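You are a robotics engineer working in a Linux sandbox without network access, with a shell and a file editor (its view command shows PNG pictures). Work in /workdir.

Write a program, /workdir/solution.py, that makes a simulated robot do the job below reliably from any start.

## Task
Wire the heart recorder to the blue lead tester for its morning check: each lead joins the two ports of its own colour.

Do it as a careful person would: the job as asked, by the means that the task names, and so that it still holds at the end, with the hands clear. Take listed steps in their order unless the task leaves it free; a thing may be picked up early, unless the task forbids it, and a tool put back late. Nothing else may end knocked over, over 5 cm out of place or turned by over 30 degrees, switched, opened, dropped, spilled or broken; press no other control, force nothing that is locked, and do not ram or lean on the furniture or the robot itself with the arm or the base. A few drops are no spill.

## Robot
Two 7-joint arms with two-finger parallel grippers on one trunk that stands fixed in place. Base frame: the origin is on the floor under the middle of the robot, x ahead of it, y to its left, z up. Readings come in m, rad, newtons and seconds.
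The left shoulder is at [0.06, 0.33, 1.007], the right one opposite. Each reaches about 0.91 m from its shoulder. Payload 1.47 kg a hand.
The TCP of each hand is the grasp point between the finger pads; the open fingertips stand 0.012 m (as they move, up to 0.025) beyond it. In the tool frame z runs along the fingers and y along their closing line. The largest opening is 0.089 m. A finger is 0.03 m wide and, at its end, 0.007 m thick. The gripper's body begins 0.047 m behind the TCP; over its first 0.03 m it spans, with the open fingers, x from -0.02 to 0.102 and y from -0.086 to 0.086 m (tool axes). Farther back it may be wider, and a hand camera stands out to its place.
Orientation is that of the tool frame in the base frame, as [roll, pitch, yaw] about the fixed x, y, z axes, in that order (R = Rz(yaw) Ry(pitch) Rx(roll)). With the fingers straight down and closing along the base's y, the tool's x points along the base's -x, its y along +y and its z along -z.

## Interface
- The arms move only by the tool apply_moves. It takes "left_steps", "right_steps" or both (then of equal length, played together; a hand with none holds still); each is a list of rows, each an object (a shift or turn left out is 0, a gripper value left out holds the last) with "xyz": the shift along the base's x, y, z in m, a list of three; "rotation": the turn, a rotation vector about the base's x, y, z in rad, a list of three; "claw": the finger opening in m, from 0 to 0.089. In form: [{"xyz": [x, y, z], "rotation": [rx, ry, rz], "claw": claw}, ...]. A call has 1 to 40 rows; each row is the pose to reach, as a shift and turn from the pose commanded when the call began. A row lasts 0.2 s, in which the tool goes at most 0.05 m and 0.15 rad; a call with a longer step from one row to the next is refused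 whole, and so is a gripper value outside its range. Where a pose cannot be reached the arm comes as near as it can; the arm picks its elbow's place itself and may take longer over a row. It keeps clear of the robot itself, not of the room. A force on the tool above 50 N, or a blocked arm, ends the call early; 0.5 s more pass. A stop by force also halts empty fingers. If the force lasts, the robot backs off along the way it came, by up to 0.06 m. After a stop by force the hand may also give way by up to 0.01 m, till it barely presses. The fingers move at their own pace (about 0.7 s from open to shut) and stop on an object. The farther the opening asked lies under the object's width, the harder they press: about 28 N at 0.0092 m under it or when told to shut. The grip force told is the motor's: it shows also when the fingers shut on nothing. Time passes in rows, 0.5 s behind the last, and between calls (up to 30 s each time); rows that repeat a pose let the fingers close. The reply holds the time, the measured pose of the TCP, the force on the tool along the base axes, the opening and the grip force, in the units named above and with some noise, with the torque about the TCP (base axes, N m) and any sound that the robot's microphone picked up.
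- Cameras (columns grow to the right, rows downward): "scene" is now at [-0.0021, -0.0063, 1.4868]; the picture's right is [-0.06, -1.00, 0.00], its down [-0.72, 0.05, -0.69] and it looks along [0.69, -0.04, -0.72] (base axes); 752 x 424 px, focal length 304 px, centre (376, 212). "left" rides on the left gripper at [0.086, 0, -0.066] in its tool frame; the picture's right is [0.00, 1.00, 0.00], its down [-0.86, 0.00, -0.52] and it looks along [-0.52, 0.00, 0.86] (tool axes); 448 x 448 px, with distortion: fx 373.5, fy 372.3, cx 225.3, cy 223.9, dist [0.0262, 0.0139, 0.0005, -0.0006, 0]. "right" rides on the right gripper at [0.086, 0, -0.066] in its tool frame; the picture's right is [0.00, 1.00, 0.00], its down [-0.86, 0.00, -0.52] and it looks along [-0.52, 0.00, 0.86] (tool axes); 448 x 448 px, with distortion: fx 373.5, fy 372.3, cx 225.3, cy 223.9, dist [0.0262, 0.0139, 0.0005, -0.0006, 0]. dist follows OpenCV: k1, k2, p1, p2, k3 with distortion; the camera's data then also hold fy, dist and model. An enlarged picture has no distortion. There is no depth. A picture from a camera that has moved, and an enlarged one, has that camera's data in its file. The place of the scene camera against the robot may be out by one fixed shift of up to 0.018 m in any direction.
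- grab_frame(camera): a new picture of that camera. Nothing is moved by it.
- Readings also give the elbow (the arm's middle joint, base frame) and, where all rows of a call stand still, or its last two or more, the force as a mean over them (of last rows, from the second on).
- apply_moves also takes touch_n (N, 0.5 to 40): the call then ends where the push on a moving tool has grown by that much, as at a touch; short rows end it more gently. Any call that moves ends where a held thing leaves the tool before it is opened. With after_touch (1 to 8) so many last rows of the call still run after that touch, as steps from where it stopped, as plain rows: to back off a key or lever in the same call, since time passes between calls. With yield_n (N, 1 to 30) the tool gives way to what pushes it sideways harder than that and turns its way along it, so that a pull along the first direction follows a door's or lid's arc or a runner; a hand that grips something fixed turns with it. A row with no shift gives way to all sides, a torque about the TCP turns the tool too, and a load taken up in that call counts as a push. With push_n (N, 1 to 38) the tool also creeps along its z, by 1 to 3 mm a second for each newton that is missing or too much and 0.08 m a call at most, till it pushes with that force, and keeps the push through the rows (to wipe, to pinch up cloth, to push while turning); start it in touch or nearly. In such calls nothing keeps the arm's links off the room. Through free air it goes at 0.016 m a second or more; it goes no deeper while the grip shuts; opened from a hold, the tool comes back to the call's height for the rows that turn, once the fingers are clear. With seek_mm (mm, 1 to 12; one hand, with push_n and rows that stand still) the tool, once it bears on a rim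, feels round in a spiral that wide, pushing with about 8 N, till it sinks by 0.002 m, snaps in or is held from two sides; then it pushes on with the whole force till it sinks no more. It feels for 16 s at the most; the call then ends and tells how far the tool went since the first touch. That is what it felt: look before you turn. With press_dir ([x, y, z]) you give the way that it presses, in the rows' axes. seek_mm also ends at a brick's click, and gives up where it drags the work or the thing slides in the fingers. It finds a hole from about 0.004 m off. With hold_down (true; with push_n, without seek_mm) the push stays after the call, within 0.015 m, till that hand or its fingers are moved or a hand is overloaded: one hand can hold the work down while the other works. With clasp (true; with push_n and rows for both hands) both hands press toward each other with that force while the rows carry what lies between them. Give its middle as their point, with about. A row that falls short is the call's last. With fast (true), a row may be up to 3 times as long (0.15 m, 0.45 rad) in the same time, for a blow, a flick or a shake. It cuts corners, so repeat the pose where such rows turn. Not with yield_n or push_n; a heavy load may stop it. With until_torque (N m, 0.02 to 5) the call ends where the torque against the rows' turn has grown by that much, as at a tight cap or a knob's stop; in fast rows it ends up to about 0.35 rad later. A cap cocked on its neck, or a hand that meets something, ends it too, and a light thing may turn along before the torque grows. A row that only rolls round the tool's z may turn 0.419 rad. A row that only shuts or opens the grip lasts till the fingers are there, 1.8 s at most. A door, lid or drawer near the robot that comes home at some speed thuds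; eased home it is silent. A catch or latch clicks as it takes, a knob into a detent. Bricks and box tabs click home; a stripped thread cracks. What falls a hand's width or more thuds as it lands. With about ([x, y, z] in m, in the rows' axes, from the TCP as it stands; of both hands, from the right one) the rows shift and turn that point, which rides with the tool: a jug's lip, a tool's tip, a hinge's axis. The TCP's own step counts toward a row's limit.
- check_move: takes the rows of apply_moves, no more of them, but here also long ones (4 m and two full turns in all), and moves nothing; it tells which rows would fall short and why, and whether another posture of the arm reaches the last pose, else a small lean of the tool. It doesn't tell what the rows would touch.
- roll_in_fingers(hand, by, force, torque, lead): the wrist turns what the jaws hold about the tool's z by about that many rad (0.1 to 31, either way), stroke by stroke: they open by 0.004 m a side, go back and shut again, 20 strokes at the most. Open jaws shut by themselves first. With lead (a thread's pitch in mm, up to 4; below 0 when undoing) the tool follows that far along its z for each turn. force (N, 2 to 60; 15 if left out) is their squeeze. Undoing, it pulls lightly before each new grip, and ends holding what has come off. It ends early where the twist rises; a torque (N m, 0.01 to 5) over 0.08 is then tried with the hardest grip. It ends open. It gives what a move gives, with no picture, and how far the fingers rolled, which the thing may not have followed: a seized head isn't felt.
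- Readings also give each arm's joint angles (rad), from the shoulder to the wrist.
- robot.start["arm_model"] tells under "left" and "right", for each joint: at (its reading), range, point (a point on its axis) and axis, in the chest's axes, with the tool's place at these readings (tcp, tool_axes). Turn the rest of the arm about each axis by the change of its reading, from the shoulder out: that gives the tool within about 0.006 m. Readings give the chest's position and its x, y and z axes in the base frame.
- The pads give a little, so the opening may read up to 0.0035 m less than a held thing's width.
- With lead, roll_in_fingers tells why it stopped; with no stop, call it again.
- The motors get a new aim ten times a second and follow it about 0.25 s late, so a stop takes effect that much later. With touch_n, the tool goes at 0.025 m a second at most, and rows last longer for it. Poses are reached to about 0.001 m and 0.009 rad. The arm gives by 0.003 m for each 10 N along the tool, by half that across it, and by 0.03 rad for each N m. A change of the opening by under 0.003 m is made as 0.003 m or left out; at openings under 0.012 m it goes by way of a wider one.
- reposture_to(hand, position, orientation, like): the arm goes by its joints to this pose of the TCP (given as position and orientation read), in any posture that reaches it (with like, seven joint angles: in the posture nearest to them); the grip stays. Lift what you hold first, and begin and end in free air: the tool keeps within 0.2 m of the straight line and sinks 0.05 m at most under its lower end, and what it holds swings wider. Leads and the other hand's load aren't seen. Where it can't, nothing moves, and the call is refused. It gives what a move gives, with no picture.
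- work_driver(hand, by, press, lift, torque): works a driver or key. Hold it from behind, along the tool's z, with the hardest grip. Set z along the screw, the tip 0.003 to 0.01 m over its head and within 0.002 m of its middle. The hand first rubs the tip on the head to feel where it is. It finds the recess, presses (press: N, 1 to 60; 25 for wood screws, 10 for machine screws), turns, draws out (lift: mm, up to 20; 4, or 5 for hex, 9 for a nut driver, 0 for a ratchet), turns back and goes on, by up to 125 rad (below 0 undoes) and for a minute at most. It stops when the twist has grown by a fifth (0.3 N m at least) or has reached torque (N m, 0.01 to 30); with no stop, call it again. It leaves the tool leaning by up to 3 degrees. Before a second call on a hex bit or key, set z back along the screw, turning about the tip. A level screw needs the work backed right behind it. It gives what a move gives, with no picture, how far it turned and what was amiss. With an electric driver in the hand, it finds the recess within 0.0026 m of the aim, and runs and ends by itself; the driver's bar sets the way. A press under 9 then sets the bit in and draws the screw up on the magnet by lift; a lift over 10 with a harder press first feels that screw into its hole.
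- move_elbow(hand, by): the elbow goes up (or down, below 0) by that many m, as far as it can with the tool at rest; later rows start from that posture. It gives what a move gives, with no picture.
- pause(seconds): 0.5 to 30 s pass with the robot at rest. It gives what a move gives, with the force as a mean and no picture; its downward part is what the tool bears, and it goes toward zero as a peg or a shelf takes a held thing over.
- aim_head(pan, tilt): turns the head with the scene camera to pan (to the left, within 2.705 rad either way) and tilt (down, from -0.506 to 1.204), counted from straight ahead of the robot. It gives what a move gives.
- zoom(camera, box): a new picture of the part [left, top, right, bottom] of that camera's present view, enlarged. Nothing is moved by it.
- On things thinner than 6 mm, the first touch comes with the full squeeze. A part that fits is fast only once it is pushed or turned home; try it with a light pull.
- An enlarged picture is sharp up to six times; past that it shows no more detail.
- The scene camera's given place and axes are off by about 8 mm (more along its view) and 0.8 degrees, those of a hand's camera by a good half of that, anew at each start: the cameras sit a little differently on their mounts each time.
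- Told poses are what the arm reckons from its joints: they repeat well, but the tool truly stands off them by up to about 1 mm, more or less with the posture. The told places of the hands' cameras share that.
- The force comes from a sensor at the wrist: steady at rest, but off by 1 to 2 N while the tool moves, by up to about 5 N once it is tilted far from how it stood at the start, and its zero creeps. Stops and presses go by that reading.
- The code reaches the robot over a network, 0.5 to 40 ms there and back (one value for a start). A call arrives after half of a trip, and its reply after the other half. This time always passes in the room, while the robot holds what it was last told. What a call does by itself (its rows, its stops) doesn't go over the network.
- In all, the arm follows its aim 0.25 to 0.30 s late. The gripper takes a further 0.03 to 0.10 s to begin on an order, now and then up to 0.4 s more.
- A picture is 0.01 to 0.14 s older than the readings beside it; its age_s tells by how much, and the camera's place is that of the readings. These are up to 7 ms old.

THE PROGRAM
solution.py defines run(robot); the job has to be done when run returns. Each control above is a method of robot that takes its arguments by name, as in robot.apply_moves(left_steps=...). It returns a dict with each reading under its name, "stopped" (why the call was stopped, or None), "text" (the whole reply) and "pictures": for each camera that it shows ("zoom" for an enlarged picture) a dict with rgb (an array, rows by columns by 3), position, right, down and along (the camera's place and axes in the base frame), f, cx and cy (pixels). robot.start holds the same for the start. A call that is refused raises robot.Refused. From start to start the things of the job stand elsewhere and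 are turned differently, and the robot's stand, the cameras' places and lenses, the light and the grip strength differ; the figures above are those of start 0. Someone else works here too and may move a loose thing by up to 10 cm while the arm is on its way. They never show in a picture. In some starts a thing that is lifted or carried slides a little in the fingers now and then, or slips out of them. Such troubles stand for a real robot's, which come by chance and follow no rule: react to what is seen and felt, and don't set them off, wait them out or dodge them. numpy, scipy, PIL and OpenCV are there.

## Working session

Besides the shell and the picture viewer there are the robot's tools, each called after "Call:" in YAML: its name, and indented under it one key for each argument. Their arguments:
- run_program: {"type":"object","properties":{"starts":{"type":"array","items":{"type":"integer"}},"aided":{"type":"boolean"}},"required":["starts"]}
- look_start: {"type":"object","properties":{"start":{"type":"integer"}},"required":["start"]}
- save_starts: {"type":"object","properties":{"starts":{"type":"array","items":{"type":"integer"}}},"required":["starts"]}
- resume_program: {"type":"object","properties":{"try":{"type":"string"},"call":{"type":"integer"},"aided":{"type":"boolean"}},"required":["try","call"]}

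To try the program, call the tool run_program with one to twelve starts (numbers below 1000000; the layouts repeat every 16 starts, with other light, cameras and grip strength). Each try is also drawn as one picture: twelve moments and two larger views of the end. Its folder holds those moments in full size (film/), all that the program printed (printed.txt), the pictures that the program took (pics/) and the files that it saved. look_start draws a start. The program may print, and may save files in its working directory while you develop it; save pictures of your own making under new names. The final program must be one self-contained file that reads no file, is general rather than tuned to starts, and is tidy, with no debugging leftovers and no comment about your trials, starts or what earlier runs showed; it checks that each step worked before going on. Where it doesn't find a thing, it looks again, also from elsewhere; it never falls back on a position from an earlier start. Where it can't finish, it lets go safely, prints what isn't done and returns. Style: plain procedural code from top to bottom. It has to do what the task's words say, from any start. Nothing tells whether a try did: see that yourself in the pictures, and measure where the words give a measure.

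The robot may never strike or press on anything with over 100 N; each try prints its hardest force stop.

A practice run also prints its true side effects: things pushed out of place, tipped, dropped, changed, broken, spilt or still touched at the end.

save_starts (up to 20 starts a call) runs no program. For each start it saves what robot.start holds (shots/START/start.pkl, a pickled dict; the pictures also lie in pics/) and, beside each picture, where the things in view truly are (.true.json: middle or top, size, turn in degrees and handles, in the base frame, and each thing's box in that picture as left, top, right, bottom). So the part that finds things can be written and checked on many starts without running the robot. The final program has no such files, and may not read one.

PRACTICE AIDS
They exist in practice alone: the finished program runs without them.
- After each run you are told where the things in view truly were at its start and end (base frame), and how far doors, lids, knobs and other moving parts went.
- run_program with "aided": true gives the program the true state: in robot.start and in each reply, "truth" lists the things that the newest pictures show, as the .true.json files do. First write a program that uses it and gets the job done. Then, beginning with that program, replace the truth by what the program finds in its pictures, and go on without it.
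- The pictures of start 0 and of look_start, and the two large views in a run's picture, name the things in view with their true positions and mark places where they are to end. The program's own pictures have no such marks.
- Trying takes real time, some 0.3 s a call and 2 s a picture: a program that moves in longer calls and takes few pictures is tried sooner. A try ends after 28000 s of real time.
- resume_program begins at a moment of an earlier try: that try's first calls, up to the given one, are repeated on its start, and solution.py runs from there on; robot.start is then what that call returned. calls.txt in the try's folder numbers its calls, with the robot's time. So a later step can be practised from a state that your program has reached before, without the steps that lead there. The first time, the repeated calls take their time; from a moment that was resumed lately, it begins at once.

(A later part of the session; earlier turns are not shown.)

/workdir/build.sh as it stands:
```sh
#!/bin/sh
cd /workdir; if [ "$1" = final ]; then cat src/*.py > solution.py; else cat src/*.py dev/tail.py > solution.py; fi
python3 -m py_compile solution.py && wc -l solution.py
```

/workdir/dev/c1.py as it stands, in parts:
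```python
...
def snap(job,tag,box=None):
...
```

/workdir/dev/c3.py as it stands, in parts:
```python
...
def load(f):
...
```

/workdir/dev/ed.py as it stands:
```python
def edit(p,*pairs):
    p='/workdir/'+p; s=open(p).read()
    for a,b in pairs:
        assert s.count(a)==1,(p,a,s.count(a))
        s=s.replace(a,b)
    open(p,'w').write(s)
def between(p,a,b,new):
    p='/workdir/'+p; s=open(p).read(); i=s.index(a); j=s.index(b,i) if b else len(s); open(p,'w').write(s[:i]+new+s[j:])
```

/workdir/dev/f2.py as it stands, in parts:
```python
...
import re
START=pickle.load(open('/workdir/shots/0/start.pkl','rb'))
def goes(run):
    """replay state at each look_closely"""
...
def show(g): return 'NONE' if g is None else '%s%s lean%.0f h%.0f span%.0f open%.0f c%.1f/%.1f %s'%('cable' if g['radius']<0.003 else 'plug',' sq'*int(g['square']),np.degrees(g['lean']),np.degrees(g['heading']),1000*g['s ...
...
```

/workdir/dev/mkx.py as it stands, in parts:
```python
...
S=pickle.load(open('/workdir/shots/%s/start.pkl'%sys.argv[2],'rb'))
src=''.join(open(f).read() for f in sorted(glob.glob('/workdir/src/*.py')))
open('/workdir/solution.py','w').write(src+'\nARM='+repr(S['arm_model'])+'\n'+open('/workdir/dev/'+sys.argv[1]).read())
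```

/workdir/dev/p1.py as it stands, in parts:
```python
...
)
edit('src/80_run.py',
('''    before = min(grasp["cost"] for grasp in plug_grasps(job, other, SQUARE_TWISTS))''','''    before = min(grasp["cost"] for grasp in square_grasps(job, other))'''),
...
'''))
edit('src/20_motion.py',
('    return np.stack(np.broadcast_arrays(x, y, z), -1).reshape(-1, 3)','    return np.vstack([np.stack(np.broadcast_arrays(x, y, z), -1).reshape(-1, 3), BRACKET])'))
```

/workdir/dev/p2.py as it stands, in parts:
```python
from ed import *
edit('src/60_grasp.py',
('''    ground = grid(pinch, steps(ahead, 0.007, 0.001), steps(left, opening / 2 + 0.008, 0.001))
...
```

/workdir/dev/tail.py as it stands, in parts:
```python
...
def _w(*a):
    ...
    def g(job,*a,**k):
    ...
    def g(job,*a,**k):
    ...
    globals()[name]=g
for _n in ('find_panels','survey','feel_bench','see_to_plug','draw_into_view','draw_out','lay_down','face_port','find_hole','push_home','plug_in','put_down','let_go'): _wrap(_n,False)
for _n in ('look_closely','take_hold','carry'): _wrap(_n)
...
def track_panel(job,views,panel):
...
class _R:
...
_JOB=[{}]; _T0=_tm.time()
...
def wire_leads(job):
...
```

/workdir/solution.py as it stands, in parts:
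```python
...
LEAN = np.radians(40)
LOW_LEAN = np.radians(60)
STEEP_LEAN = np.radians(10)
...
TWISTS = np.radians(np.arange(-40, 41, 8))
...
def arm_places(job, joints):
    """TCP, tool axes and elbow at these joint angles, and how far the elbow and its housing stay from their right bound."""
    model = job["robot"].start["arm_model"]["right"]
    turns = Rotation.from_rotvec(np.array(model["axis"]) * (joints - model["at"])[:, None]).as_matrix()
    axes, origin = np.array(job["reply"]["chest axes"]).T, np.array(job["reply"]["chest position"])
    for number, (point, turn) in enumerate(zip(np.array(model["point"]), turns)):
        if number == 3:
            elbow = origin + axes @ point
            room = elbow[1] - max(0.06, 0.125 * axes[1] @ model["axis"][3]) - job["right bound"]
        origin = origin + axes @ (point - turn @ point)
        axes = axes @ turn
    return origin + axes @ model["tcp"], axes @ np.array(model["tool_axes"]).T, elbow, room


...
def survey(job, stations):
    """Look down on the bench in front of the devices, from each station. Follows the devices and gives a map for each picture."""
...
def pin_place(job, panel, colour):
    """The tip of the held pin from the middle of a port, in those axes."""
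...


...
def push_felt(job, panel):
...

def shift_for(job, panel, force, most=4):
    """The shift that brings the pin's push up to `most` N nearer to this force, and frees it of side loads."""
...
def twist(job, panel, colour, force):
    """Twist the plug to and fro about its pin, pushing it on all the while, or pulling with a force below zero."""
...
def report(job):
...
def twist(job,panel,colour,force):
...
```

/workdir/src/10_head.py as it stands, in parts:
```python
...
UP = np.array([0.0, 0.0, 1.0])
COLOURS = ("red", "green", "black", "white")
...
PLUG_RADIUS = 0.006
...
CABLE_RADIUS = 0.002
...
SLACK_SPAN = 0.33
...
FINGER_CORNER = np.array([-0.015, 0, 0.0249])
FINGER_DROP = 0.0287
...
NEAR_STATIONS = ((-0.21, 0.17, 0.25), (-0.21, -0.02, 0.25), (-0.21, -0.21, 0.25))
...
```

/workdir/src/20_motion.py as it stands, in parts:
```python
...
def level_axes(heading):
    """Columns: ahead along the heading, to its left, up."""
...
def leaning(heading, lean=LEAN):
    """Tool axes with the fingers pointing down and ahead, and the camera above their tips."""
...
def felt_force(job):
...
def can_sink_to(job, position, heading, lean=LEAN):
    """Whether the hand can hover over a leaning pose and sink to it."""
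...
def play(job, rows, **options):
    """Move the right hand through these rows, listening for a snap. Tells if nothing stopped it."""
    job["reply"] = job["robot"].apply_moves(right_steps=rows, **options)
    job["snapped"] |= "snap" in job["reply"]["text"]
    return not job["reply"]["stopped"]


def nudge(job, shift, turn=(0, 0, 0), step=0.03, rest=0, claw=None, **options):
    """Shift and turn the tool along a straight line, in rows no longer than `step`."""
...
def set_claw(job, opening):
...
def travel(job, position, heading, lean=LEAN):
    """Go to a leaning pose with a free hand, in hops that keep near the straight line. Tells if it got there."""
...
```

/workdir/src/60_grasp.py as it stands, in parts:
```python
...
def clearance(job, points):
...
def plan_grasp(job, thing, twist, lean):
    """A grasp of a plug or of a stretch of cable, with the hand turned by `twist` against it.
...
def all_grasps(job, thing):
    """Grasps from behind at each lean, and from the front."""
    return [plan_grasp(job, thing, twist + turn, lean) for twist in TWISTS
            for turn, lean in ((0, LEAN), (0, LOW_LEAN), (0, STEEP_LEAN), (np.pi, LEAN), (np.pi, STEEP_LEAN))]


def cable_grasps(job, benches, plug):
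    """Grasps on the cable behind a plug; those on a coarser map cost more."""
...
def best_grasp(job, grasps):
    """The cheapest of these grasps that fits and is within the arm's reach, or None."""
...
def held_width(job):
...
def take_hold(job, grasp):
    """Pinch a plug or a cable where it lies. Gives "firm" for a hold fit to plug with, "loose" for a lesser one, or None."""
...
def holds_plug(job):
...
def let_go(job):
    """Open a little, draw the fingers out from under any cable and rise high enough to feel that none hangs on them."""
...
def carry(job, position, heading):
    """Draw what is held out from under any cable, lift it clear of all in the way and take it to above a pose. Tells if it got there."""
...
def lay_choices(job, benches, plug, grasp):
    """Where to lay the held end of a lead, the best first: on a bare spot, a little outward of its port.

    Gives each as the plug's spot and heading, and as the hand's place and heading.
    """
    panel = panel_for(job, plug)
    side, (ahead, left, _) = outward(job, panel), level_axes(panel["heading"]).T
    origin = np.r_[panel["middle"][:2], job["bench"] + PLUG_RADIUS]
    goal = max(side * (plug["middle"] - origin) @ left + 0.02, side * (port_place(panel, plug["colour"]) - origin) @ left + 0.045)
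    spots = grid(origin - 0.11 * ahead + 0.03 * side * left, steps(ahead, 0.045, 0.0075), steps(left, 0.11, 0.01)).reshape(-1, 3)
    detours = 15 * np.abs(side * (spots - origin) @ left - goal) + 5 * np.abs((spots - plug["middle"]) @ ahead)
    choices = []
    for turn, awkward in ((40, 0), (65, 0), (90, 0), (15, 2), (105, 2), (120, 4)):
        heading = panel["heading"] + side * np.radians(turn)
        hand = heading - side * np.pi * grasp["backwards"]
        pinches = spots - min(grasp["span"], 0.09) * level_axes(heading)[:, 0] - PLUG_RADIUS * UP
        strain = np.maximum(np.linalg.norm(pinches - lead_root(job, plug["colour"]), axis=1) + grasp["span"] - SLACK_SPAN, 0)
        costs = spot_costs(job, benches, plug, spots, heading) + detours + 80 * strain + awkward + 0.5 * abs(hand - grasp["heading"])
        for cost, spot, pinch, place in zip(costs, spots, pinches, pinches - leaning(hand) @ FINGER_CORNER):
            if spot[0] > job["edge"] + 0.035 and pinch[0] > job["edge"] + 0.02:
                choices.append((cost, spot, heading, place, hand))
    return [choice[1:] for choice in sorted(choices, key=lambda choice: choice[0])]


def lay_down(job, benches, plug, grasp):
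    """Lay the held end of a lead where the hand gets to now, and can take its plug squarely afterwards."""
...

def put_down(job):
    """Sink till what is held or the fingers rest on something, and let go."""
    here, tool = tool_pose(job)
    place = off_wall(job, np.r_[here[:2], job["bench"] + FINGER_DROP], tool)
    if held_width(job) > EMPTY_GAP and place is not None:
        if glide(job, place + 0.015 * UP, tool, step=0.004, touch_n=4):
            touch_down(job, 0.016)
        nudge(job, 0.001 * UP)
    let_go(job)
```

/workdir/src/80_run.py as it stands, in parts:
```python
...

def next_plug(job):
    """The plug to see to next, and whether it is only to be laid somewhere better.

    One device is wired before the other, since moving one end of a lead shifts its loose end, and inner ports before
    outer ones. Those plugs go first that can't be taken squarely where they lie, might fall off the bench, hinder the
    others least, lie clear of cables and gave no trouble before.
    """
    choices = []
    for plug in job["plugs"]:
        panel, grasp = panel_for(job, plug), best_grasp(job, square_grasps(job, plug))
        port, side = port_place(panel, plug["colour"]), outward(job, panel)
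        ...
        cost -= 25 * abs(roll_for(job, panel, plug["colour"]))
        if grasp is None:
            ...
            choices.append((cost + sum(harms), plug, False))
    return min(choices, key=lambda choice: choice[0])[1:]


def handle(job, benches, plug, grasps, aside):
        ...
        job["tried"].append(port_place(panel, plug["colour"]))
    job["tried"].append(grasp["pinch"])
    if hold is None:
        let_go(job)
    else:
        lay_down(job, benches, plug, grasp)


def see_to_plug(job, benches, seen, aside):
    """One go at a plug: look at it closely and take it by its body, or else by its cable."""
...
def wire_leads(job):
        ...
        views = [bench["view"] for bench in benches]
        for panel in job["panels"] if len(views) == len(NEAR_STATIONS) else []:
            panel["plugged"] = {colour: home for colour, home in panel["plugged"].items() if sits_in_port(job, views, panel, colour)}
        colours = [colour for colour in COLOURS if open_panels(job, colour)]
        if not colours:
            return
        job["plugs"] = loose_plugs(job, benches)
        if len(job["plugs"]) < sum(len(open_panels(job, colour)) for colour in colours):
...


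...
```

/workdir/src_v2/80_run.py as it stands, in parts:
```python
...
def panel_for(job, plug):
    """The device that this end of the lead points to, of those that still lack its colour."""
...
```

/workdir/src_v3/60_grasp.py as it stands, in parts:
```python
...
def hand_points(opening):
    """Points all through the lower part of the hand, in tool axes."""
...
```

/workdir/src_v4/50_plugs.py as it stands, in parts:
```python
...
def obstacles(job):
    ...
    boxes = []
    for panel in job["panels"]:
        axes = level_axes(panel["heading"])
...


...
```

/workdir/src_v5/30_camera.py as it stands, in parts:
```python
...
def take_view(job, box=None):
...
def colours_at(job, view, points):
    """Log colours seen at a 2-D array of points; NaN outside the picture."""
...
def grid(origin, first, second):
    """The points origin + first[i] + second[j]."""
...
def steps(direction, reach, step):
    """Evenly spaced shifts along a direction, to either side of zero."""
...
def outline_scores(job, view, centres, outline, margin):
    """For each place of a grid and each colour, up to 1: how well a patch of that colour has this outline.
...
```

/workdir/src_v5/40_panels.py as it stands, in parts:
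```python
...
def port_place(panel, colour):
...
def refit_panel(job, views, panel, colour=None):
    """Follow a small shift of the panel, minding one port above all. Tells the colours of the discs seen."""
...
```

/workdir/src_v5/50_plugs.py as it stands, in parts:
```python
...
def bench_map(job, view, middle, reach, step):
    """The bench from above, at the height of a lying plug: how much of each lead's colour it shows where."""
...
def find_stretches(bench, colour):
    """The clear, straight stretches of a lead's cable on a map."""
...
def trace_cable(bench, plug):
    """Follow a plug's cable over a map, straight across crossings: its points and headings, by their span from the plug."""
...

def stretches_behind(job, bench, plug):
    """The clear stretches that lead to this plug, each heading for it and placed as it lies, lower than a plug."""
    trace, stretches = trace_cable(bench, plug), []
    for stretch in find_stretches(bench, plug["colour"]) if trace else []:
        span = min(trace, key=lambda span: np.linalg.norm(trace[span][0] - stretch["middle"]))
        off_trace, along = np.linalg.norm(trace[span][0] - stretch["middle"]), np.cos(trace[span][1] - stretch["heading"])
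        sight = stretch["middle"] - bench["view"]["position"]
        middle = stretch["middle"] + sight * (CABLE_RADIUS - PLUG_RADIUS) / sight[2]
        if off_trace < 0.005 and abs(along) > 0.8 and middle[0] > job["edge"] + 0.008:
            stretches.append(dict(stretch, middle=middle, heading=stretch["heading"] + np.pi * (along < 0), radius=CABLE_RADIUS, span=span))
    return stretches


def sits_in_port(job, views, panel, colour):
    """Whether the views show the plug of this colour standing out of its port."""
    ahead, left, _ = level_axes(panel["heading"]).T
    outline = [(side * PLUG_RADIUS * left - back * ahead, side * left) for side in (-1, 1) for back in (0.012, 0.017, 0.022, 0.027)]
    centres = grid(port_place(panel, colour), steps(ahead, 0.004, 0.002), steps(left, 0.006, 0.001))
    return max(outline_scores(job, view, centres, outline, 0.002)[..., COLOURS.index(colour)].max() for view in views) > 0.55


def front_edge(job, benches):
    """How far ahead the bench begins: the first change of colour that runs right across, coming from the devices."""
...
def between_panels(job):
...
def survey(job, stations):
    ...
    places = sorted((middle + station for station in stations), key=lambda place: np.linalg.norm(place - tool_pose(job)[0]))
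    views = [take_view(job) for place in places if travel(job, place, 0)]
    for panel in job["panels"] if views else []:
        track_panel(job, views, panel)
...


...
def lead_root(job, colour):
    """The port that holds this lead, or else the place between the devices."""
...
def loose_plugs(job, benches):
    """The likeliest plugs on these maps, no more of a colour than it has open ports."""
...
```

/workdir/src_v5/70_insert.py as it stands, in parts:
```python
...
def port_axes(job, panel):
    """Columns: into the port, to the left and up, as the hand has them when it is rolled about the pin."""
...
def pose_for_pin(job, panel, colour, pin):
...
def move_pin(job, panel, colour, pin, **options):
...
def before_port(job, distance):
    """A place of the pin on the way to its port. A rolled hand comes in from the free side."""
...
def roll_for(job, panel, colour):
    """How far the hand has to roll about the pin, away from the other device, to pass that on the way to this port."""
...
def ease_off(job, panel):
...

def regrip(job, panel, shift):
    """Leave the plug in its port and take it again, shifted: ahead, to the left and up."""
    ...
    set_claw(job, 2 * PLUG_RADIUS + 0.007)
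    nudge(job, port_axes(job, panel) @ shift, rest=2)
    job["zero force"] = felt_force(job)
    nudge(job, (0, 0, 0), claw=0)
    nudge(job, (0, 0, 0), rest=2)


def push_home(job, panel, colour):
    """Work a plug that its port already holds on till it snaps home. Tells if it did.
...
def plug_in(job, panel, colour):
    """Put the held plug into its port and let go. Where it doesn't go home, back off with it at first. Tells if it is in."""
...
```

View /workdir/dev/a.png

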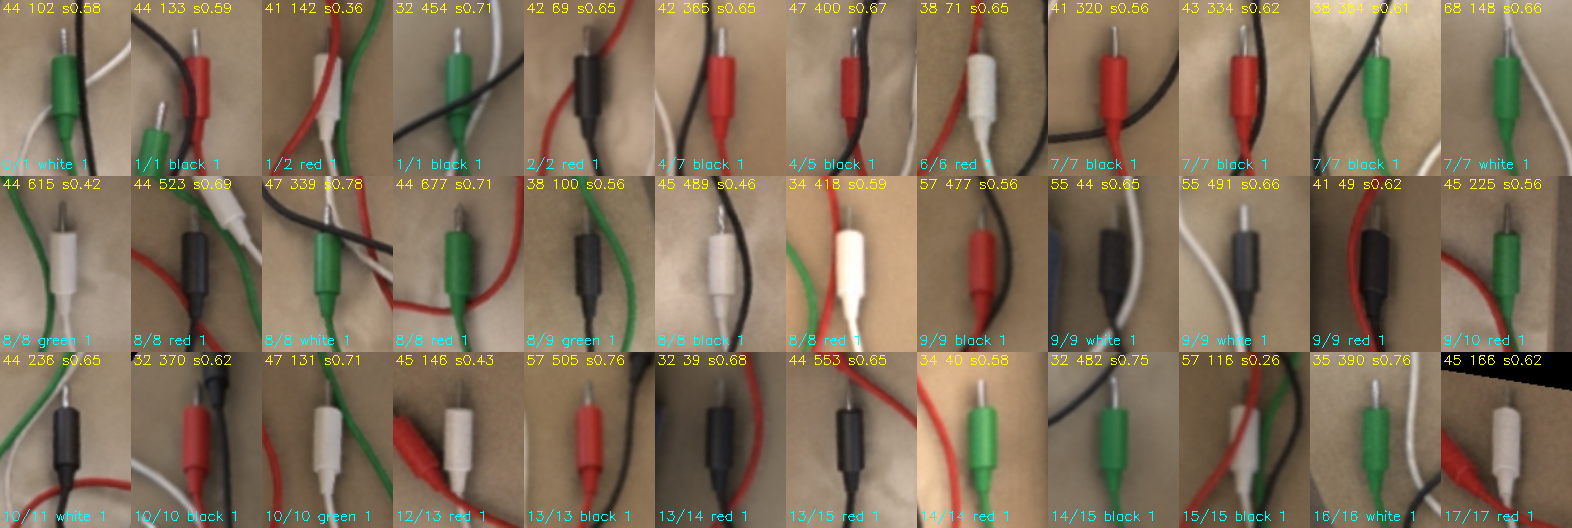

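```bash
cd /workdir/dev && cp -r ../src ../src_v6 && cat > p3.py <<'EOF'
from ed import *
between('src/50_plugs.py','def stretches_behind(','def sits_in_port(','''def stretches_behind(job, bench, plug):
    """The clear stretches of this plug's cable, each heading for it and placed as it lies, lower than a plug.

    One that can't be traced from the plug gets a span so long that it is only drawn toward the lead's root.
    """
    trace, stretches = trace_cable(bench, plug), []
    for stretch in find_stretches(bench, plug["colour"]):
        sight = stretch["middle"] - bench["view"]["position"]
        middle = stretch["middle"] + sight * (CABLE_RADIUS - PLUG_RADIUS) / sight[2]
        away = middle - lead_root(job, plug["colour"])
        span = max(SLACK_SPAN + 0.04 - np.linalg.norm(away), np.linalg.norm(middle - plug["middle"]) + 0.1)
        heading = np.arctan2(away[1], away[0])
        for traced, (point, way) in trace.items():
            if np.linalg.norm(point - stretch["middle"]) < 0.005 and abs(np.cos(way - stretch["heading"])) > 0.8:
                span, heading = traced, way
        if span < 0.25 and middle[0] > job["edge"] + 0.008:
            heading = stretch["heading"] + np.pi * (np.cos(heading - stretch["heading"]) < 0)
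            stretches.append(dict(stretch, middle=middle, heading=heading, radius=CABLE_RADIUS, span=span))
    return stretches


''')
edit('src/50_plugs.py',
('''    """Whether the views show the plug of this colour standing out of its port."""''','''    """Whether the plug of this colour stands out of its port, as far as the views show."""'''),
('''    return max(outline_scores(job, view, centres, outline, 0.002)[..., COLOURS.index(colour)].max() for view in views) > 0.55
''','''    return max((outline_scores(job, view, centres, outline, 0.002)[..., COLOURS.index(colour)].max()
                for view in views if not np.isnan(colours_at(job, view, centres)).any()), default=1) > 0.55
'''),
('''    views = [take_view(job) for place in places if travel(job, place, 0)]
''','''    views = [take_view(job) for place in places if any(travel(job, place + shift, 0) for shift in ([0, 0, 0], [0.02, 0.04, 0]))]
'''))
edit('src/20_motion.py',
('''    """Move the right hand through these rows, listening for a snap. Tells if nothing stopped it."""''','''    """Move the right hand through these rows, listening for a plug that snaps home or pops loose. Tells if nothing stopped it."""'''),
('''    job["snapped"] |= "snap" in job["reply"]["text"]
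''','''    job["snapped"] |= "snap" in job["reply"]["text"]
    job["popped"] |= "heard: pop" in job["reply"]["text"]
'''))
open('/workdir/src/70_insert.py','a').write('''

def reseat(job, panel, colour):
    """Take a plug that stands in its port but may be loose, and push it home."""
    job["hang"], job["snapped"] = FINGER_DROP - PLUG_RADIUS, False
    job["roll"] = roll_for(job, panel, colour)
    set_claw(job, 2 * PLUG_RADIUS + 0.007)
    if not travel(job, pose_for_pin(job, panel, colour, before_port(job, 0.04))[0] + 0.06 * UP, panel["heading"]):
        return
    refit_panel(job, [take_view(job)], panel, colour)
    if all(move_pin(job, panel, colour, pin, step=0.005, touch_n=4) for pin in ((-0.005, 0, 0.03), (0.002, *job["aim"]))):
        regrip(job, panel, [0, 0, 0], ease=False)
        panel["plugged"][colour] = push_home(job, panel, colour)
        ease_off(job, panel)
    let_go(job)
''')
edit('src/70_insert.py',
('''        regrip(job, panel, [0, 0, 0], ease=False)
''','''        grip_in_port(job)
'''),
('''def regrip(job, panel, shift):''','''def grip_in_port(job):
    job["zero force"] = felt_force(job)
    nudge(job, (0, 0, 0), claw=0)
    nudge(job, (0, 0, 0), rest=2)


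def regrip(job, panel, shift):'''),
('''    nudge(job, port_axes(job, panel) @ shift, rest=2)
    job["zero force"] = felt_force(job)
    nudge(job, (0, 0, 0), claw=0)
    nudge(job, (0, 0, 0), rest=2)
''','''    nudge(job, port_axes(job, panel) @ shift, rest=2)
    grip_in_port(job)
'''),
('step=0.005, touch_n=4) for pin in','step=0.005, rest=2, touch_n=4) for pin in'))
edit('src/80_run.py',
('''def next_plug(job):''','''def burden(job, plug):
    """Up to 1, how surely another loose end's cable lies on this plug: it would be lifted along and left hanging."""
    body = plug["middle"] + steps(level_axes(plug["heading"])[:, 0], 0.012, 0.004)
    gaps = [np.linalg.norm(body - point, axis=1).min() for other in job["plugs"] if other["colour"] != plug["colour"]
            for point, _ in trace_cable(other["bench"], other).values()]
    return np.clip((0.010 - min(gaps, default=1)) / 0.004, 0, 1)


def next_plug(job):'''),
('''    others least, lie clear of cables and gave no trouble before.''','''    others least, lie on top and clear of cables, and gave no trouble before.'''),
('''    return min(choices, key=lambda choice: choice[0])[1:]''','''    return min(choices, key=lambda choice: choice[0] + 28 * burden(job, choice[1]))[1:]'''),
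('''    job["tried"].append(grasp["pinch"])
    if hold is None:
        let_go(job)
    else:
        lay_down(job, benches, plug, grasp)
''','''    job["tried"].append(grasp["pinch"])
    if hold is None:
        let_go(job)
    else:
        lay_down(job, benches, plug, grasp)
'''),
('''        for panel in job["panels"] if len(views) == len(NEAR_STATIONS) else []:''','''        for panel in job["panels"]:'''),
('''        if not colours:
            return
''','''        doubtful = [(panel, colour) for panel in job["panels"] for colour, home in panel["plugged"].items()
                    if not home and (colour, panel["name"]) not in job["reseated"]]
        if doubtful:
            panel, colour = doubtful[0]
            job["reseated"].append((colour, panel["name"]))
            reseat(job, panel, colour)
            continue
        if not colours:
            return
'''))
EOF
python3 p3.py; sed -n '/^def handle/,$p' ../src/80_run.py
```

```text
def handle(job, benches, plug, grasps, aside):
    """Take an end of a lead by the best of these grasps. Plug it in if the hold is firm, or else lay it somewhere better."""
    grasp = best_grasp(job, grasps)
    if grasp is None:
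        job["tried"].append(plug["middle"])
        return
    panel, hold = panel_for(job, plug), take_hold(job, grasp)
    if hold == "firm" and not aside:
        if plug_in(job, panel, plug["colour"]):
            return
        job["tried"].append(port_place(panel, plug["colour"]))
    job["tried"].append(grasp["pinch"])
    if hold is None:
        let_go(job)
    else:
        lay_down(job, benches, plug, grasp)


def see_to_plug(job, benches, seen, aside):
    """One go at a plug: look at it closely and take it by its body, or else by its cable."""
    job["device"] = panel_for(job, seen)
    job["goes"].append(end_name(job, seen))
    plug = look_closely(job, seen)
    if plug is not None:
        handle(job, benches, plug, all_grasps(job, plug) + cable_grasps(job, [plug["bench"]] + benches, plug), aside)
    elif tries_at(job, seen["middle"]) % 2:
        handle(job, benches, seen, cable_grasps(job, benches, seen), aside)
    if plug is None:
        job["tried"].append(seen["middle"])


def draw_into_view(job, benches, colour):
    """Take a lead whose plug doesn't show by the farthest stretch of its cable, and draw that into the open."""
    stretches, root = [stretch for bench in benches for stretch in find_stretches(bench, colour)], lead_root(job, colour)
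    if stretches:
        end = max(stretches, key=lambda stretch: np.linalg.norm(stretch["middle"] - root))
        heading = end["heading"] + np.pi * ((end["middle"] - root) @ level_axes(end["heading"])[:, 0] < 0)
        plug = dict(end, middle=end["middle"] + 0.03 * level_axes(heading)[:, 0], heading=heading)
        handle(job, benches, plug, cable_grasps(job, benches, plug), True)


def wire_leads(job):
    """Look, see to one plug and look again, till every port shows its plug."""
    for turn in range(40):
        benches = survey(job, NEAR_STATIONS)
        views = [bench["view"] for bench in benches]
        for panel in job["panels"]:
            panel["plugged"] = {colour: home for colour, home in panel["plugged"].items() if sits_in_port(job, views, panel, colour)}
        colours = [colour for colour in COLOURS if open_panels(job, colour)]
        doubtful = [(panel, colour) for panel in job["panels"] for colour, home in panel["plugged"].items()
                    if not home and (colour, panel["name"]) not in job["reseated"]]
        if doubtful:
            panel, colour = doubtful[0]
            job["reseated"].append((colour, panel["name"]))
            reseat(job, panel, colour)
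            continue
        if not colours:
            return
        job["plugs"] = loose_plugs(job, benches)
        if len(job["plugs"]) < sum(len(open_panels(job, colour)) for colour in colours):
            benches += survey(job, FAR_STATIONS)
            job["plugs"] = loose_plugs(job, benches)
        if job["plugs"]:
            see_to_plug(job, benches, *next_plug(job))
        else:
            draw_into_view(job, benches, colours[turn % len(colours)])


def report(job):
    left_over = [f"the {colour} lead isn't {'snapped home ' * (colour in panel['plugged'])}in the {panel['name']}"
                 for panel in job["panels"] for colour in COLOURS if not panel["plugged"].get(colour)]
    print("Not done: " + "; ".join(left_over) + "." if left_over else "Done: each lead joins the two ports of its colour.")


def run(robot):
    job = {"robot": robot, "reply": robot.start, "right bound": -0.40, "mount": np.zeros(6), "bench": USUAL_BENCH,
           "hang": FINGER_DROP - PLUG_RADIUS, "aim": np.zeros(2), "plugs": [], "tried": [], "goes": [], "device": None, "snapped": False}
    ready_arms(job)
    if not (find_panels(job) or find_panels(job)):
        print("Not done: the two rows of ports weren't found, and no lead is plugged in.")
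        return
    benches = survey(job, NEAR_STATIONS)
    if not feel_bench(job, benches):
        print("Not done: the bench wasn't felt where it was seen, and no lead is plugged in.")
        return
    job["edge"] = front_edge(job, benches)
    try:
        wire_leads(job)
    except (robot.Refused, RuntimeError) as trouble:
        print(f"Stopped early: {trouble}.")
        set_claw(job, held_width(job) + 0.01)
    report(job)
```

```bash
cd /workdir/dev && cat > p4.py <<'EOF'
from ed import *
between('src/80_run.py','def handle(','def see_to_plug(','''def move_end(job, benches, plug, grasp, aside):
    """Take an end of a lead. Plug it in if the hold is firm, or else lay it somewhere better."""
    panel, hold = panel_for(job, plug), take_hold(job, grasp)
    if hold == "firm" and not aside:
        if plug_in(job, panel, plug["colour"]):
            return
        job["tried"].append(port_place(panel, plug["colour"]))
    job["tried"].append(grasp["pinch"])
    if hold is None:
        let_go(job)
    else:
        lay_down(job, benches, plug, grasp)


def handle(job, benches, plug, grasps, aside):
    """Move an end of a lead by the best of these grasps. If its other end is heard to pop loose, push that home again."""
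    grasp = best_grasp(job, grasps)
    if grasp is None:
        job["tried"].append(plug["middle"])
        return
    holders = [panel for panel in job["panels"] if plug["colour"] in panel["plugged"]]
    job["popped"] = False
    move_end(job, benches, plug, grasp, aside)
    if holders and job["popped"]:
        reseat(job, holders[0], plug["colour"])


''')
edit('src/80_run.py',
('''        doubtful = [(panel, colour) for panel in job["panels"] for colour, home in panel["plugged"].items()
                    if not home and (colour, panel["name"]) not in job["reseated"]]
        if doubtful:
            panel, colour = doubtful[0]
            job["reseated"].append((colour, panel["name"]))
            reseat(job, panel, colour)
            continue
''',''),
('''           "hang": FINGER_DROP - PLUG_RADIUS, "aim": np.zeros(2), "plugs": [], "tried": [], "goes": [], "device": None, "snapped": False}''',
'''           "hang": FINGER_DROP - PLUG_RADIUS, "aim": np.zeros(2), "plugs": [], "tried": [], "goes": [], "device": None,
           "snapped": False, "popped": False}'''))
edit('src/70_insert.py',
('''    job["hang"], job["snapped"] = FINGER_DROP - PLUG_RADIUS, False
''','''    job["hang"], job["snapped"], panel["plugged"][colour] = FINGER_DROP - PLUG_RADIUS, False, False
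'''),
('''    refit_panel(job, [take_view(job)], panel, colour)
    if all(''','''    views = [take_view(job)]
    track_panel(job, views, panel)
    refit_panel(job, views, panel)
    if all('''))
edit('dev/tail.py',("'put_down','let_go')","'put_down','let_go','reseat')"))
EOF
python3 p4.py && cd .. && ./build.sh && cd dev && cat > f6.py <<'EOF'
from f2 import *
for run in sys.argv[1].split(','):
    for job,k,m,surv,plug in goes(run):
        if len(sys.argv)>2 and k not in map(int,sys.argv[2:]): continue
        if k not in m: break
        t=time.time(); plug['bench']=bench_map(job,load(m[k]),plug['middle'],(0.09,0.09),0.001)
        B=[bench_map(job,w,w['position']+[0.08,0,0],(0.16,0.24),0.0015) for w in (load(m[s]) for s in surv)]
        job['plugs']=loose_plugs(job,B)
        gs=all_grasps(job,plug)+cable_grasps(job,[plug['bench']]+B,plug); g=best_grasp(job,gs)
        print(run,k,plug['colour'],plug['middle'][:2].round(3),round(np.degrees(plug['heading'])),'|',show(g),g and g['pinch'][:2].round(3),'%.1fs'%(time.time()-t),flush=True)
        print('   ',[(s['middle'][:2].round(3).tolist(),round(s['span'],3)) for b in [plug['bench']]+B for s in stretches_behind(job,b,plug)])
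        if g:
            lay_down.__globals__.update(carry=lambda job,p,h:print('      lay',p[:2].round(3),round(np.degrees(h))),put_down=lambda job:None); lay_down(job,B,plug,g)
EOF
grep -n "^    pic" ../runs/036_start47/log.txt | tail -28 | head -6; python3 f6.py 036_start47 596 608 620
```

```text
1520 solution.py
440:    pic 537
488:    pic 596
502:    pic 608
516:    pic 620
530:    pic 632
544:    pic 644
036_start47 596 black [0.638 0.039] 94 | cable lean40 h73 span204 open11 c0.0/42.6  [ 0.561 -0.031] 3.7s
    [([0.603, -0.014], np.float64(0.199)), ([0.641, 0.009], np.float64(0.03)), ([0.623, -0.024], np.float64(0.218)), ([0.645, -0.013], np.float64(0.055)), ([0.628, -0.025], np.float64(0.222)), ([0.608, -0.015], np.float64(0.203)), ([0.649, 0.036], np.float64(0.179)), ([0.567, -0.084], np.float64(0.242)), ([0.561, -0.031], np.float64(0.204)), ([0.56, -0.053], np.float64(0.222)), ([0.576, -0.012], np.float64(0.181)), ([0.638, -0.003], np.float64(0.21)), ([0.615, -0.0], np.float64(0.195)), ([0.567, -0.079], np.float64(0.238)), ([0.576, -0.005], np.float64(0.177)), ([0.56, -0.032], np.float64(0.206)), ([0.561, -0.059], np.float64(0.225))]
      lay [ 0.568 -0.054] 88
036_start47 608 black [0.639 0.039] 94 | cable lean40 h71 span199 open11 c0.0/41.9  [ 0.562 -0.024] 3.7s
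    [([0.606, -0.016], np.float64(0.202)), ([0.642, 0.008], np.float64(0.035)), ([0.626, -0.025], np.float64(0.222)), ([0.645, -0.014], np.float64(0.055)), ([0.587, -0.006], np.float64(0.183)), ([0.61, -0.016], np.float64(0.206)), ([0.633, -0.027], np.float64(0.227)), ([0.648, 0.038], np.float64(0.177)), ([0.562, -0.028], np.float64(0.202)), ([0.559, -0.051], np.float64(0.22)), ([0.589, -0.01], np.float64(0.187)), ([0.564, -0.073], np.float64(0.234)), ([0.637, -0.003], np.float64(0.209)), ([0.613, 0.0], np.float64(0.194)), ([0.575, -0.006], np.float64(0.178)), ([0.567, -0.079], np.float64(0.238)), ([0.559, -0.047], np.float64(0.217)), ([0.562, -0.024], np.float64(0.199)), ([0.576, -0.093], np.float64(0.246))]
      lay [ 0.568 -0.054] 88
036_start47 620 black [0.638 0.039] 93 | cable lean10 h-141 span179 open11 c1.0/41.9  [ 0.574 -0.007] 3.8s
    [([0.6, -0.013], np.float64(0.196)), ([0.641, 0.007], np.float64(0.035)), ([0.621, -0.024], np.float64(0.218)), ([0.645, -0.016], np.float64(0.055)), ([0.609, -0.015], np.float64(0.204)), ([0.631, -0.026], np.float64(0.225)), ([0.649, 0.035], np.float64(0.18)), ([0.562, -0.029], np.float64(0.202)), ([0.568, -0.085], np.float64(0.242)), ([0.576, -0.012], np.float64(0.18)), ([0.559, -0.051], np.float64(0.22)), ([0.62, -0.001], np.float64(0.199)), ([0.643, -0.004], np.float64(0.213)), ([0.567, -0.079], np.float64(0.237)), ([0.574, -0.007], np.float64(0.179)), ([0.559, -0.037], np.float64(0.21)), ([0.561, -0.059], np.float64(0.224))]
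      lay [ 0.568 -0.054] 88
```

```bash
cd /workdir/dev && cat > p5.py <<'EOF'
from ed import *
edit('src/50_plugs.py',('SLACK_SPAN + 0.04 - np','SLACK_SPAN + 0.09 - np'),('if span < 0.25 and','if span < 0.3 and'))
EOF
python3 p5.py && python3 f6.py 036_start47 596 620 | grep -v "^    \[" && cat > mkr.py <<'EOF'
# mkr.py RUN 'python code that adjusts job' [experiment file]  -> solution.py for a resume
import pickle,glob,sys,base64
job=pickle.load(open('/workdir/runs/%s/job.pkl'%sys.argv[1],'rb')); job.update(plugs=[],tried=[],goes=[],popped=False); exec(sys.argv[2])
ARM=pickle.load(open('/workdir/shots/0/start.pkl','rb'))['arm_model']
src=''.join(open(f).read() for f in sorted(glob.glob('/workdir/src/*.py')))+open('/workdir/dev/tail.py').read()
src+='''
import base64
def experiment(job): wire_leads(job)
%s
def run(robot):
    job=_pk.loads(base64.b64decode(%r)); rb=_R(robot); rb.start=dict(robot.start,arm_model=%r); job.update(robot=rb,reply=robot.start); _JOB[0]=job
    try: experiment(job); report(job)
    except Exception: _w(_tb.format_exc()); raise
'''%(open('/workdir/dev/'+sys.argv[3]).read() if len(sys.argv)>3 else '',base64.b64encode(pickle.dumps(job)),ARM)
open('/workdir/solution.py','w').write(src)
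EOF
sed -n 455,464p ../runs/036_start47/calls.txt; python3 - <<'EOF'
import pickle,numpy as np
a=[pickle.load(open('/workdir/shots/%d/start.pkl'%s,'rb'))['arm_model']['right'] for s in (0,15)]
print([np.round(x['at'],3) for x in a])
j=pickle.load(open('/workdir/runs/036_start47/job.pkl','rb')); print(j.keys(), [(p['name'],p['plugged']) for p in j['panels']])
EOF
```

```text
036_start47 596 black [0.638 0.039] 94 | cable lean40 h80 span230 open11 c0.0/46.5  [ 0.56  -0.032] 4.5s
      lay [ 0.568 -0.054] 88
036_start47 620 black [0.638 0.039] 93 | cable lean40 h71 span230 open11 c0.0/46.4  [ 0.562 -0.029] 3.2s
      lay [ 0.568 -0.054] 88
455 893.6 s apply_moves
456 894.9 s apply_moves
457 897.3 s reposture_to
458 897.3 s grab_frame
459 899.3 s reposture_to
460 899.4 s grab_frame
461 901.2 s reposture_to
462 903.0 s reposture_to
463 903.1 s grab_frame
464 907.6 s reposture_to
[array([ 0.436, -0.524,  0.025,  2.134,  0.012,  1.532, -2.684]), array([ 0.739, -0.314, -0.323,  2.206, -0.105,  1.237, -2.676])]
dict_keys(['right bound', 'mount', 'bench', 'hang', 'aim', 'plugs', 'tried', 'goes', 'device', 'snapped', 'panels', 'edge', 'roll', 'zero force']) [('recorder', {'green': True, 'red': True, 'white': True}), ('tester', {'black': True, 'white': True, 'red': True, 'green': True})]
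```

```bash
cd /workdir/dev && cat > p6.py <<'EOF'
from ed import *
between('src/50_plugs.py','def stretches_behind(','def sits_in_port(','''def stretches_behind(job, bench, plug):
    """The clear stretches of this plug's cable, each heading for it and placed as it lies, lower than a plug.

    One that can't be traced from the plug counts as far from it, and as heading away from the lead's root.
    """
    trace, stretches = trace_cable(bench, plug), []
    for stretch in find_stretches(bench, plug["colour"]):
        sight = stretch["middle"] - bench["view"]["position"]
        middle = stretch["middle"] + sight * (CABLE_RADIUS - PLUG_RADIUS) / sight[2]
        away = middle - lead_root(job, plug["colour"])
        span, heading = 0.17 + np.linalg.norm(middle - plug["middle"]) / 2, np.arctan2(away[1], away[0])
        for traced, (point, way) in trace.items():
            if np.linalg.norm(point - stretch["middle"]) < 0.005 and abs(np.cos(way - stretch["heading"])) > 0.8:
                span, heading = traced, way
        if (span in trace or np.linalg.norm(away) > 0.12) and span < 0.27 and middle[0] > job["edge"] + 0.008:
            heading = stretch["heading"] + np.pi * (np.cos(heading - stretch["heading"]) < 0)
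            stretches.append(dict(stretch, middle=middle, heading=heading, radius=CABLE_RADIUS, span=span))
    return stretches


''')
edit('src/60_grasp.py',
('spots - min(grasp["span"], 0.09) * level','spots - grasp["span"] * level'),
('''def put_down(job):''','''def draw_along(job, plug, grasp):
    """Draw a cable that is held far from its plug away from there and to the front, without stretching it from its root."""
    root, pinch = lead_root(job, plug["colour"]), grasp["pinch"]
    pinches = grid(pinch, steps([1, 0, 0], 0.14, 0.02), steps([0, 1, 0], 0.14, 0.02)).reshape(-1, 3)
    pinches = pinches[(pinches[:, 0] > job["edge"] + 0.025) & (pinches[:, 0] < between_panels(job)[0] - 0.08)]
    pulls = np.linalg.norm(pinches - plug["middle"], axis=1) - np.linalg.norm(pinch - plug["middle"])
    strain = np.maximum(np.linalg.norm(pinches - root, axis=1) - max(SLACK_SPAN - grasp["span"], np.linalg.norm(pinch - root)), 0)
    costs = np.abs(pulls - 0.09) + 5 * strain + 0.4 * pinches[:, 0]
    for goal, hand in itertools.product(pinches[np.argsort(costs)[:30]], (grasp["heading"], grasp["heading"] / 3)):
        position = goal - leaning(hand) @ FINGER_CORNER
        if clearance(job, position + hand_points(0.02) @ leaning(hand).T) > 0.015 and can_sink_to(job, position, hand):
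            carry(job, position, hand)
            break
    put_down(job)


def put_down(job):'''))
edit('src/80_run.py',
('''        let_go(job)
    else:
        lay_down(''','''        let_go(job)
    elif grasp["span"] > 0.092:
        draw_along(job, plug, grasp)
    else:
        lay_down('''))
edit('dev/tail.py',("'let_go','reseat')","'let_go','reseat','draw_along')"))
edit('dev/f6.py',("lay_down(job,B,plug,g)","draw_along(job,plug,g) if g['span']>0.092 else lay_down(job,B,plug,g)"))
EOF
python3 p6.py && python3 f6.py 036_start47 596 620 | grep -v "^    \["; python3 f6.py 035_start41 447 491 532 574 | grep -v "^    \["; grep -n "lay_down\|LAY" sum.py
```

```text
036_start47 596 black [0.638 0.039] 94 | cable lean40 h73 span222 open11 c0.0/45.3  [ 0.561 -0.031] 4.2s
      lay [ 0.537 -0.133] 24
036_start47 620 black [0.638 0.039] 93 | cable lean10 h172 span192 open11 c0.6/43.4  [ 0.62  -0.001] 4.4s
      lay [ 0.618 -0.105] 57
035_start41 447 black [ 0.731 -0.147] 71 | cable lean40 h15 span120 open11 c1.4/33.0  [ 0.669 -0.235] 4.2s
      lay [ 0.585 -0.276] 15
035_start41 491 black [ 0.728 -0.149] 65 | cable lean40 h11 span130 open11 c1.1/32.6  [ 0.66  -0.243] 12.5s
      lay [ 0.576 -0.284] 11
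035_start41 532 black [ 0.728 -0.158] 62 | cable lean40 h8 span115 open11 c0.0/29.3  [ 0.661 -0.238] 5.0s
      lay [ 0.576 -0.279] 8
035_start41 574 black [ 0.724 -0.193] 45 | cable lean40 h-2 span80 open11 c1.8/26.5  [ 0.664 -0.235] 4.9s
      lay [ 0.6   -0.193] 43
29:        elif s.startswith('> lay_down'): cur.append('LAY')
31:        elif s.startswith('> carry') and cur and cur[-1]=='LAY': cur.append('(%.3f,%.3f h%d)'%(*eval(s[8:s.index(']')+1])[:2],57.3*float(s[s.index(']')+1:].split()[0])))
```

```bash
cd /workdir/dev && cat > p7.py <<'EOF'
from ed import *
edit('src/60_grasp.py',
('''    """Grasps from behind at each lean, and from the front."""
    return [plan_grasp(job, thing, twist + turn, lean) for twist in TWISTS
            for turn, lean in ((0, LEAN), (0, LOW_LEAN), (0, STEEP_LEAN), (np.pi, LEAN), (np.pi, STEEP_LEAN))]
''','''    """Grasps from behind and from the front; a plug may also be taken steeply."""
    ways = [(0, LEAN), (0, LOW_LEAN), (np.pi, LEAN)] + [(0, STEEP_LEAN), (np.pi, STEEP_LEAN)] * (thing["radius"] == PLUG_RADIUS)
    return [plan_grasp(job, thing, twist + turn, lean) for twist in TWISTS for turn, lean in ways]
'''))
edit('dev/sum.py',("s.startswith('> lay_down')","s.startswith(('> lay_down','> draw_along'))"))
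EOF
python3 p7.py; cat > x20.py <<'EOF'
def experiment(job):
    wire_leads(job); report(job)
    panel,colour=job['panels'][0],'green'
    job['hang']=FINGER_DROP-PLUG_RADIUS; job['roll']=0; job['popped']=False
    set_claw(job,0.019); travel(job, pose_for_pin(job, panel, colour, before_port(job, 0.04))[0] + 0.06 * UP, panel["heading"])
    v=[take_view(job)]; refit_panel(job,v,panel)
    for pin in ((-0.005,0,0.03),(0.006,0,-0.005)): _w('move',move_pin(job,panel,colour,pin,step=0.005,rest=2,touch_n=4))
    grip_in_port(job); _w('gap',held_width(job))
    for i in range(14):
        nudge(job,shift_for(job,panel,-22),rest=2); _w('pull',pin_place(job,panel,colour).round(4),push_felt(job,panel),job['popped'],held_width(job))
        if job['popped'] or not holds_plug(job): break
        if i>5: twist(job,panel,colour,-18)
    nudge(job,-0.003*level_axes(panel['heading'])[:,0],rest=2); _w('pull',pin_place(job,panel,colour).round(4),push_felt(job,panel))
    ease_off(job,panel); let_go(job)
    b=survey(job,NEAR_STATIONS); _w('sits',sits_in_port(job,[x['view'] for x in b],panel,colour))
    reseat(job,panel,colour); _w(panel['plugged'])
    survey(job,NEAR_STATIONS)
EOF
python3 mkr.py 036_start47 "del job['panels'][0]['plugged']['white']" x20.py && python3 -m py_compile ../solution.py
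```

```text
(no output)
```

Call:
resume_program:
  try: "036_start47"
  call: 456

```text
start 47: the program ran to its end; ended at 1384 s after 279 calls; force stops 0; side effects: none; picture: runs/037_start47/film.png
truly, at the start (base frame, m): green lead middle [0.565, -0.233, 0.742]; green plug middle [0.551, -0.038, 0.746], turned 13.0 degrees; green plug middle [0.601, -0.427, 0.746], turned 13.0 degrees; white lead middle [0.592, -0.045, 0.744]; white plug middle [0.601, 0.149, 0.746], turned -2.0 degrees; white plug middle [0.574, -0.238, 0.746], turned 173.0 degrees; red lead middle [0.599, -0.101, 0.743]; red plug middle [0.569, 0.087, 0.746], turned 9.0 degrees; red plug middle [0.616, -0.293, 0.746], turned 15.0 degrees; black lead middle [0.657, -0.067, 0.742]; black plug middle [0.648, 0.128, 0.746], turned 8.0 degrees; black plug middle [0.666, -0.263, 0.746], turned 9.0 degrees; round tape measure middle [0.6, 0.23, 0.749], turned -90.0 degrees; rounds card middle [0.645, 0.328, 0.797], turned 180.0 degrees; thick memo pad middle [0.695, 0.223, 0.748], turned -87.0 degrees; small ward tablet middle [0.645, 0.405, 0.802], turned 180.0 degrees
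truly, at the end (base frame, m): green lead middle [0.644, -0.118, 0.767]; green plug middle [0.681, 0.07, 0.746], turned -34.0 degrees; green plug middle [0.7, -0.264, 0.782], turned 96.0 degrees; white lead middle [0.619, -0.038, 0.766]; white plug middle [0.686, 0.089, 0.782], turned -90.0 degrees; white plug middle [0.699, -0.18, 0.782], turned -99.0 degrees; red lead middle [0.596, -0.127, 0.757]; red plug middle [0.681, -0.037, 0.782], turned 88.0 degrees; red plug middle [0.699, -0.222, 0.782], turned -94.0 degrees; black lead middle [0.603, -0.052, 0.769]; black plug middle [0.684, 0.047, 0.782], turned 85.0 degrees; black plug middle [0.699, -0.138, 0.782], turned 95.0 degrees; lead tester middle [0.781, -0.201, 0.783], turned -89.0 degrees; small ward tablet middle [0.645, 0.405, 0.802], turned 180.0 degrees
Done: each lead joins the two ports of its colour.
Not done: the green lead isn't snapped home in the recorder.
```

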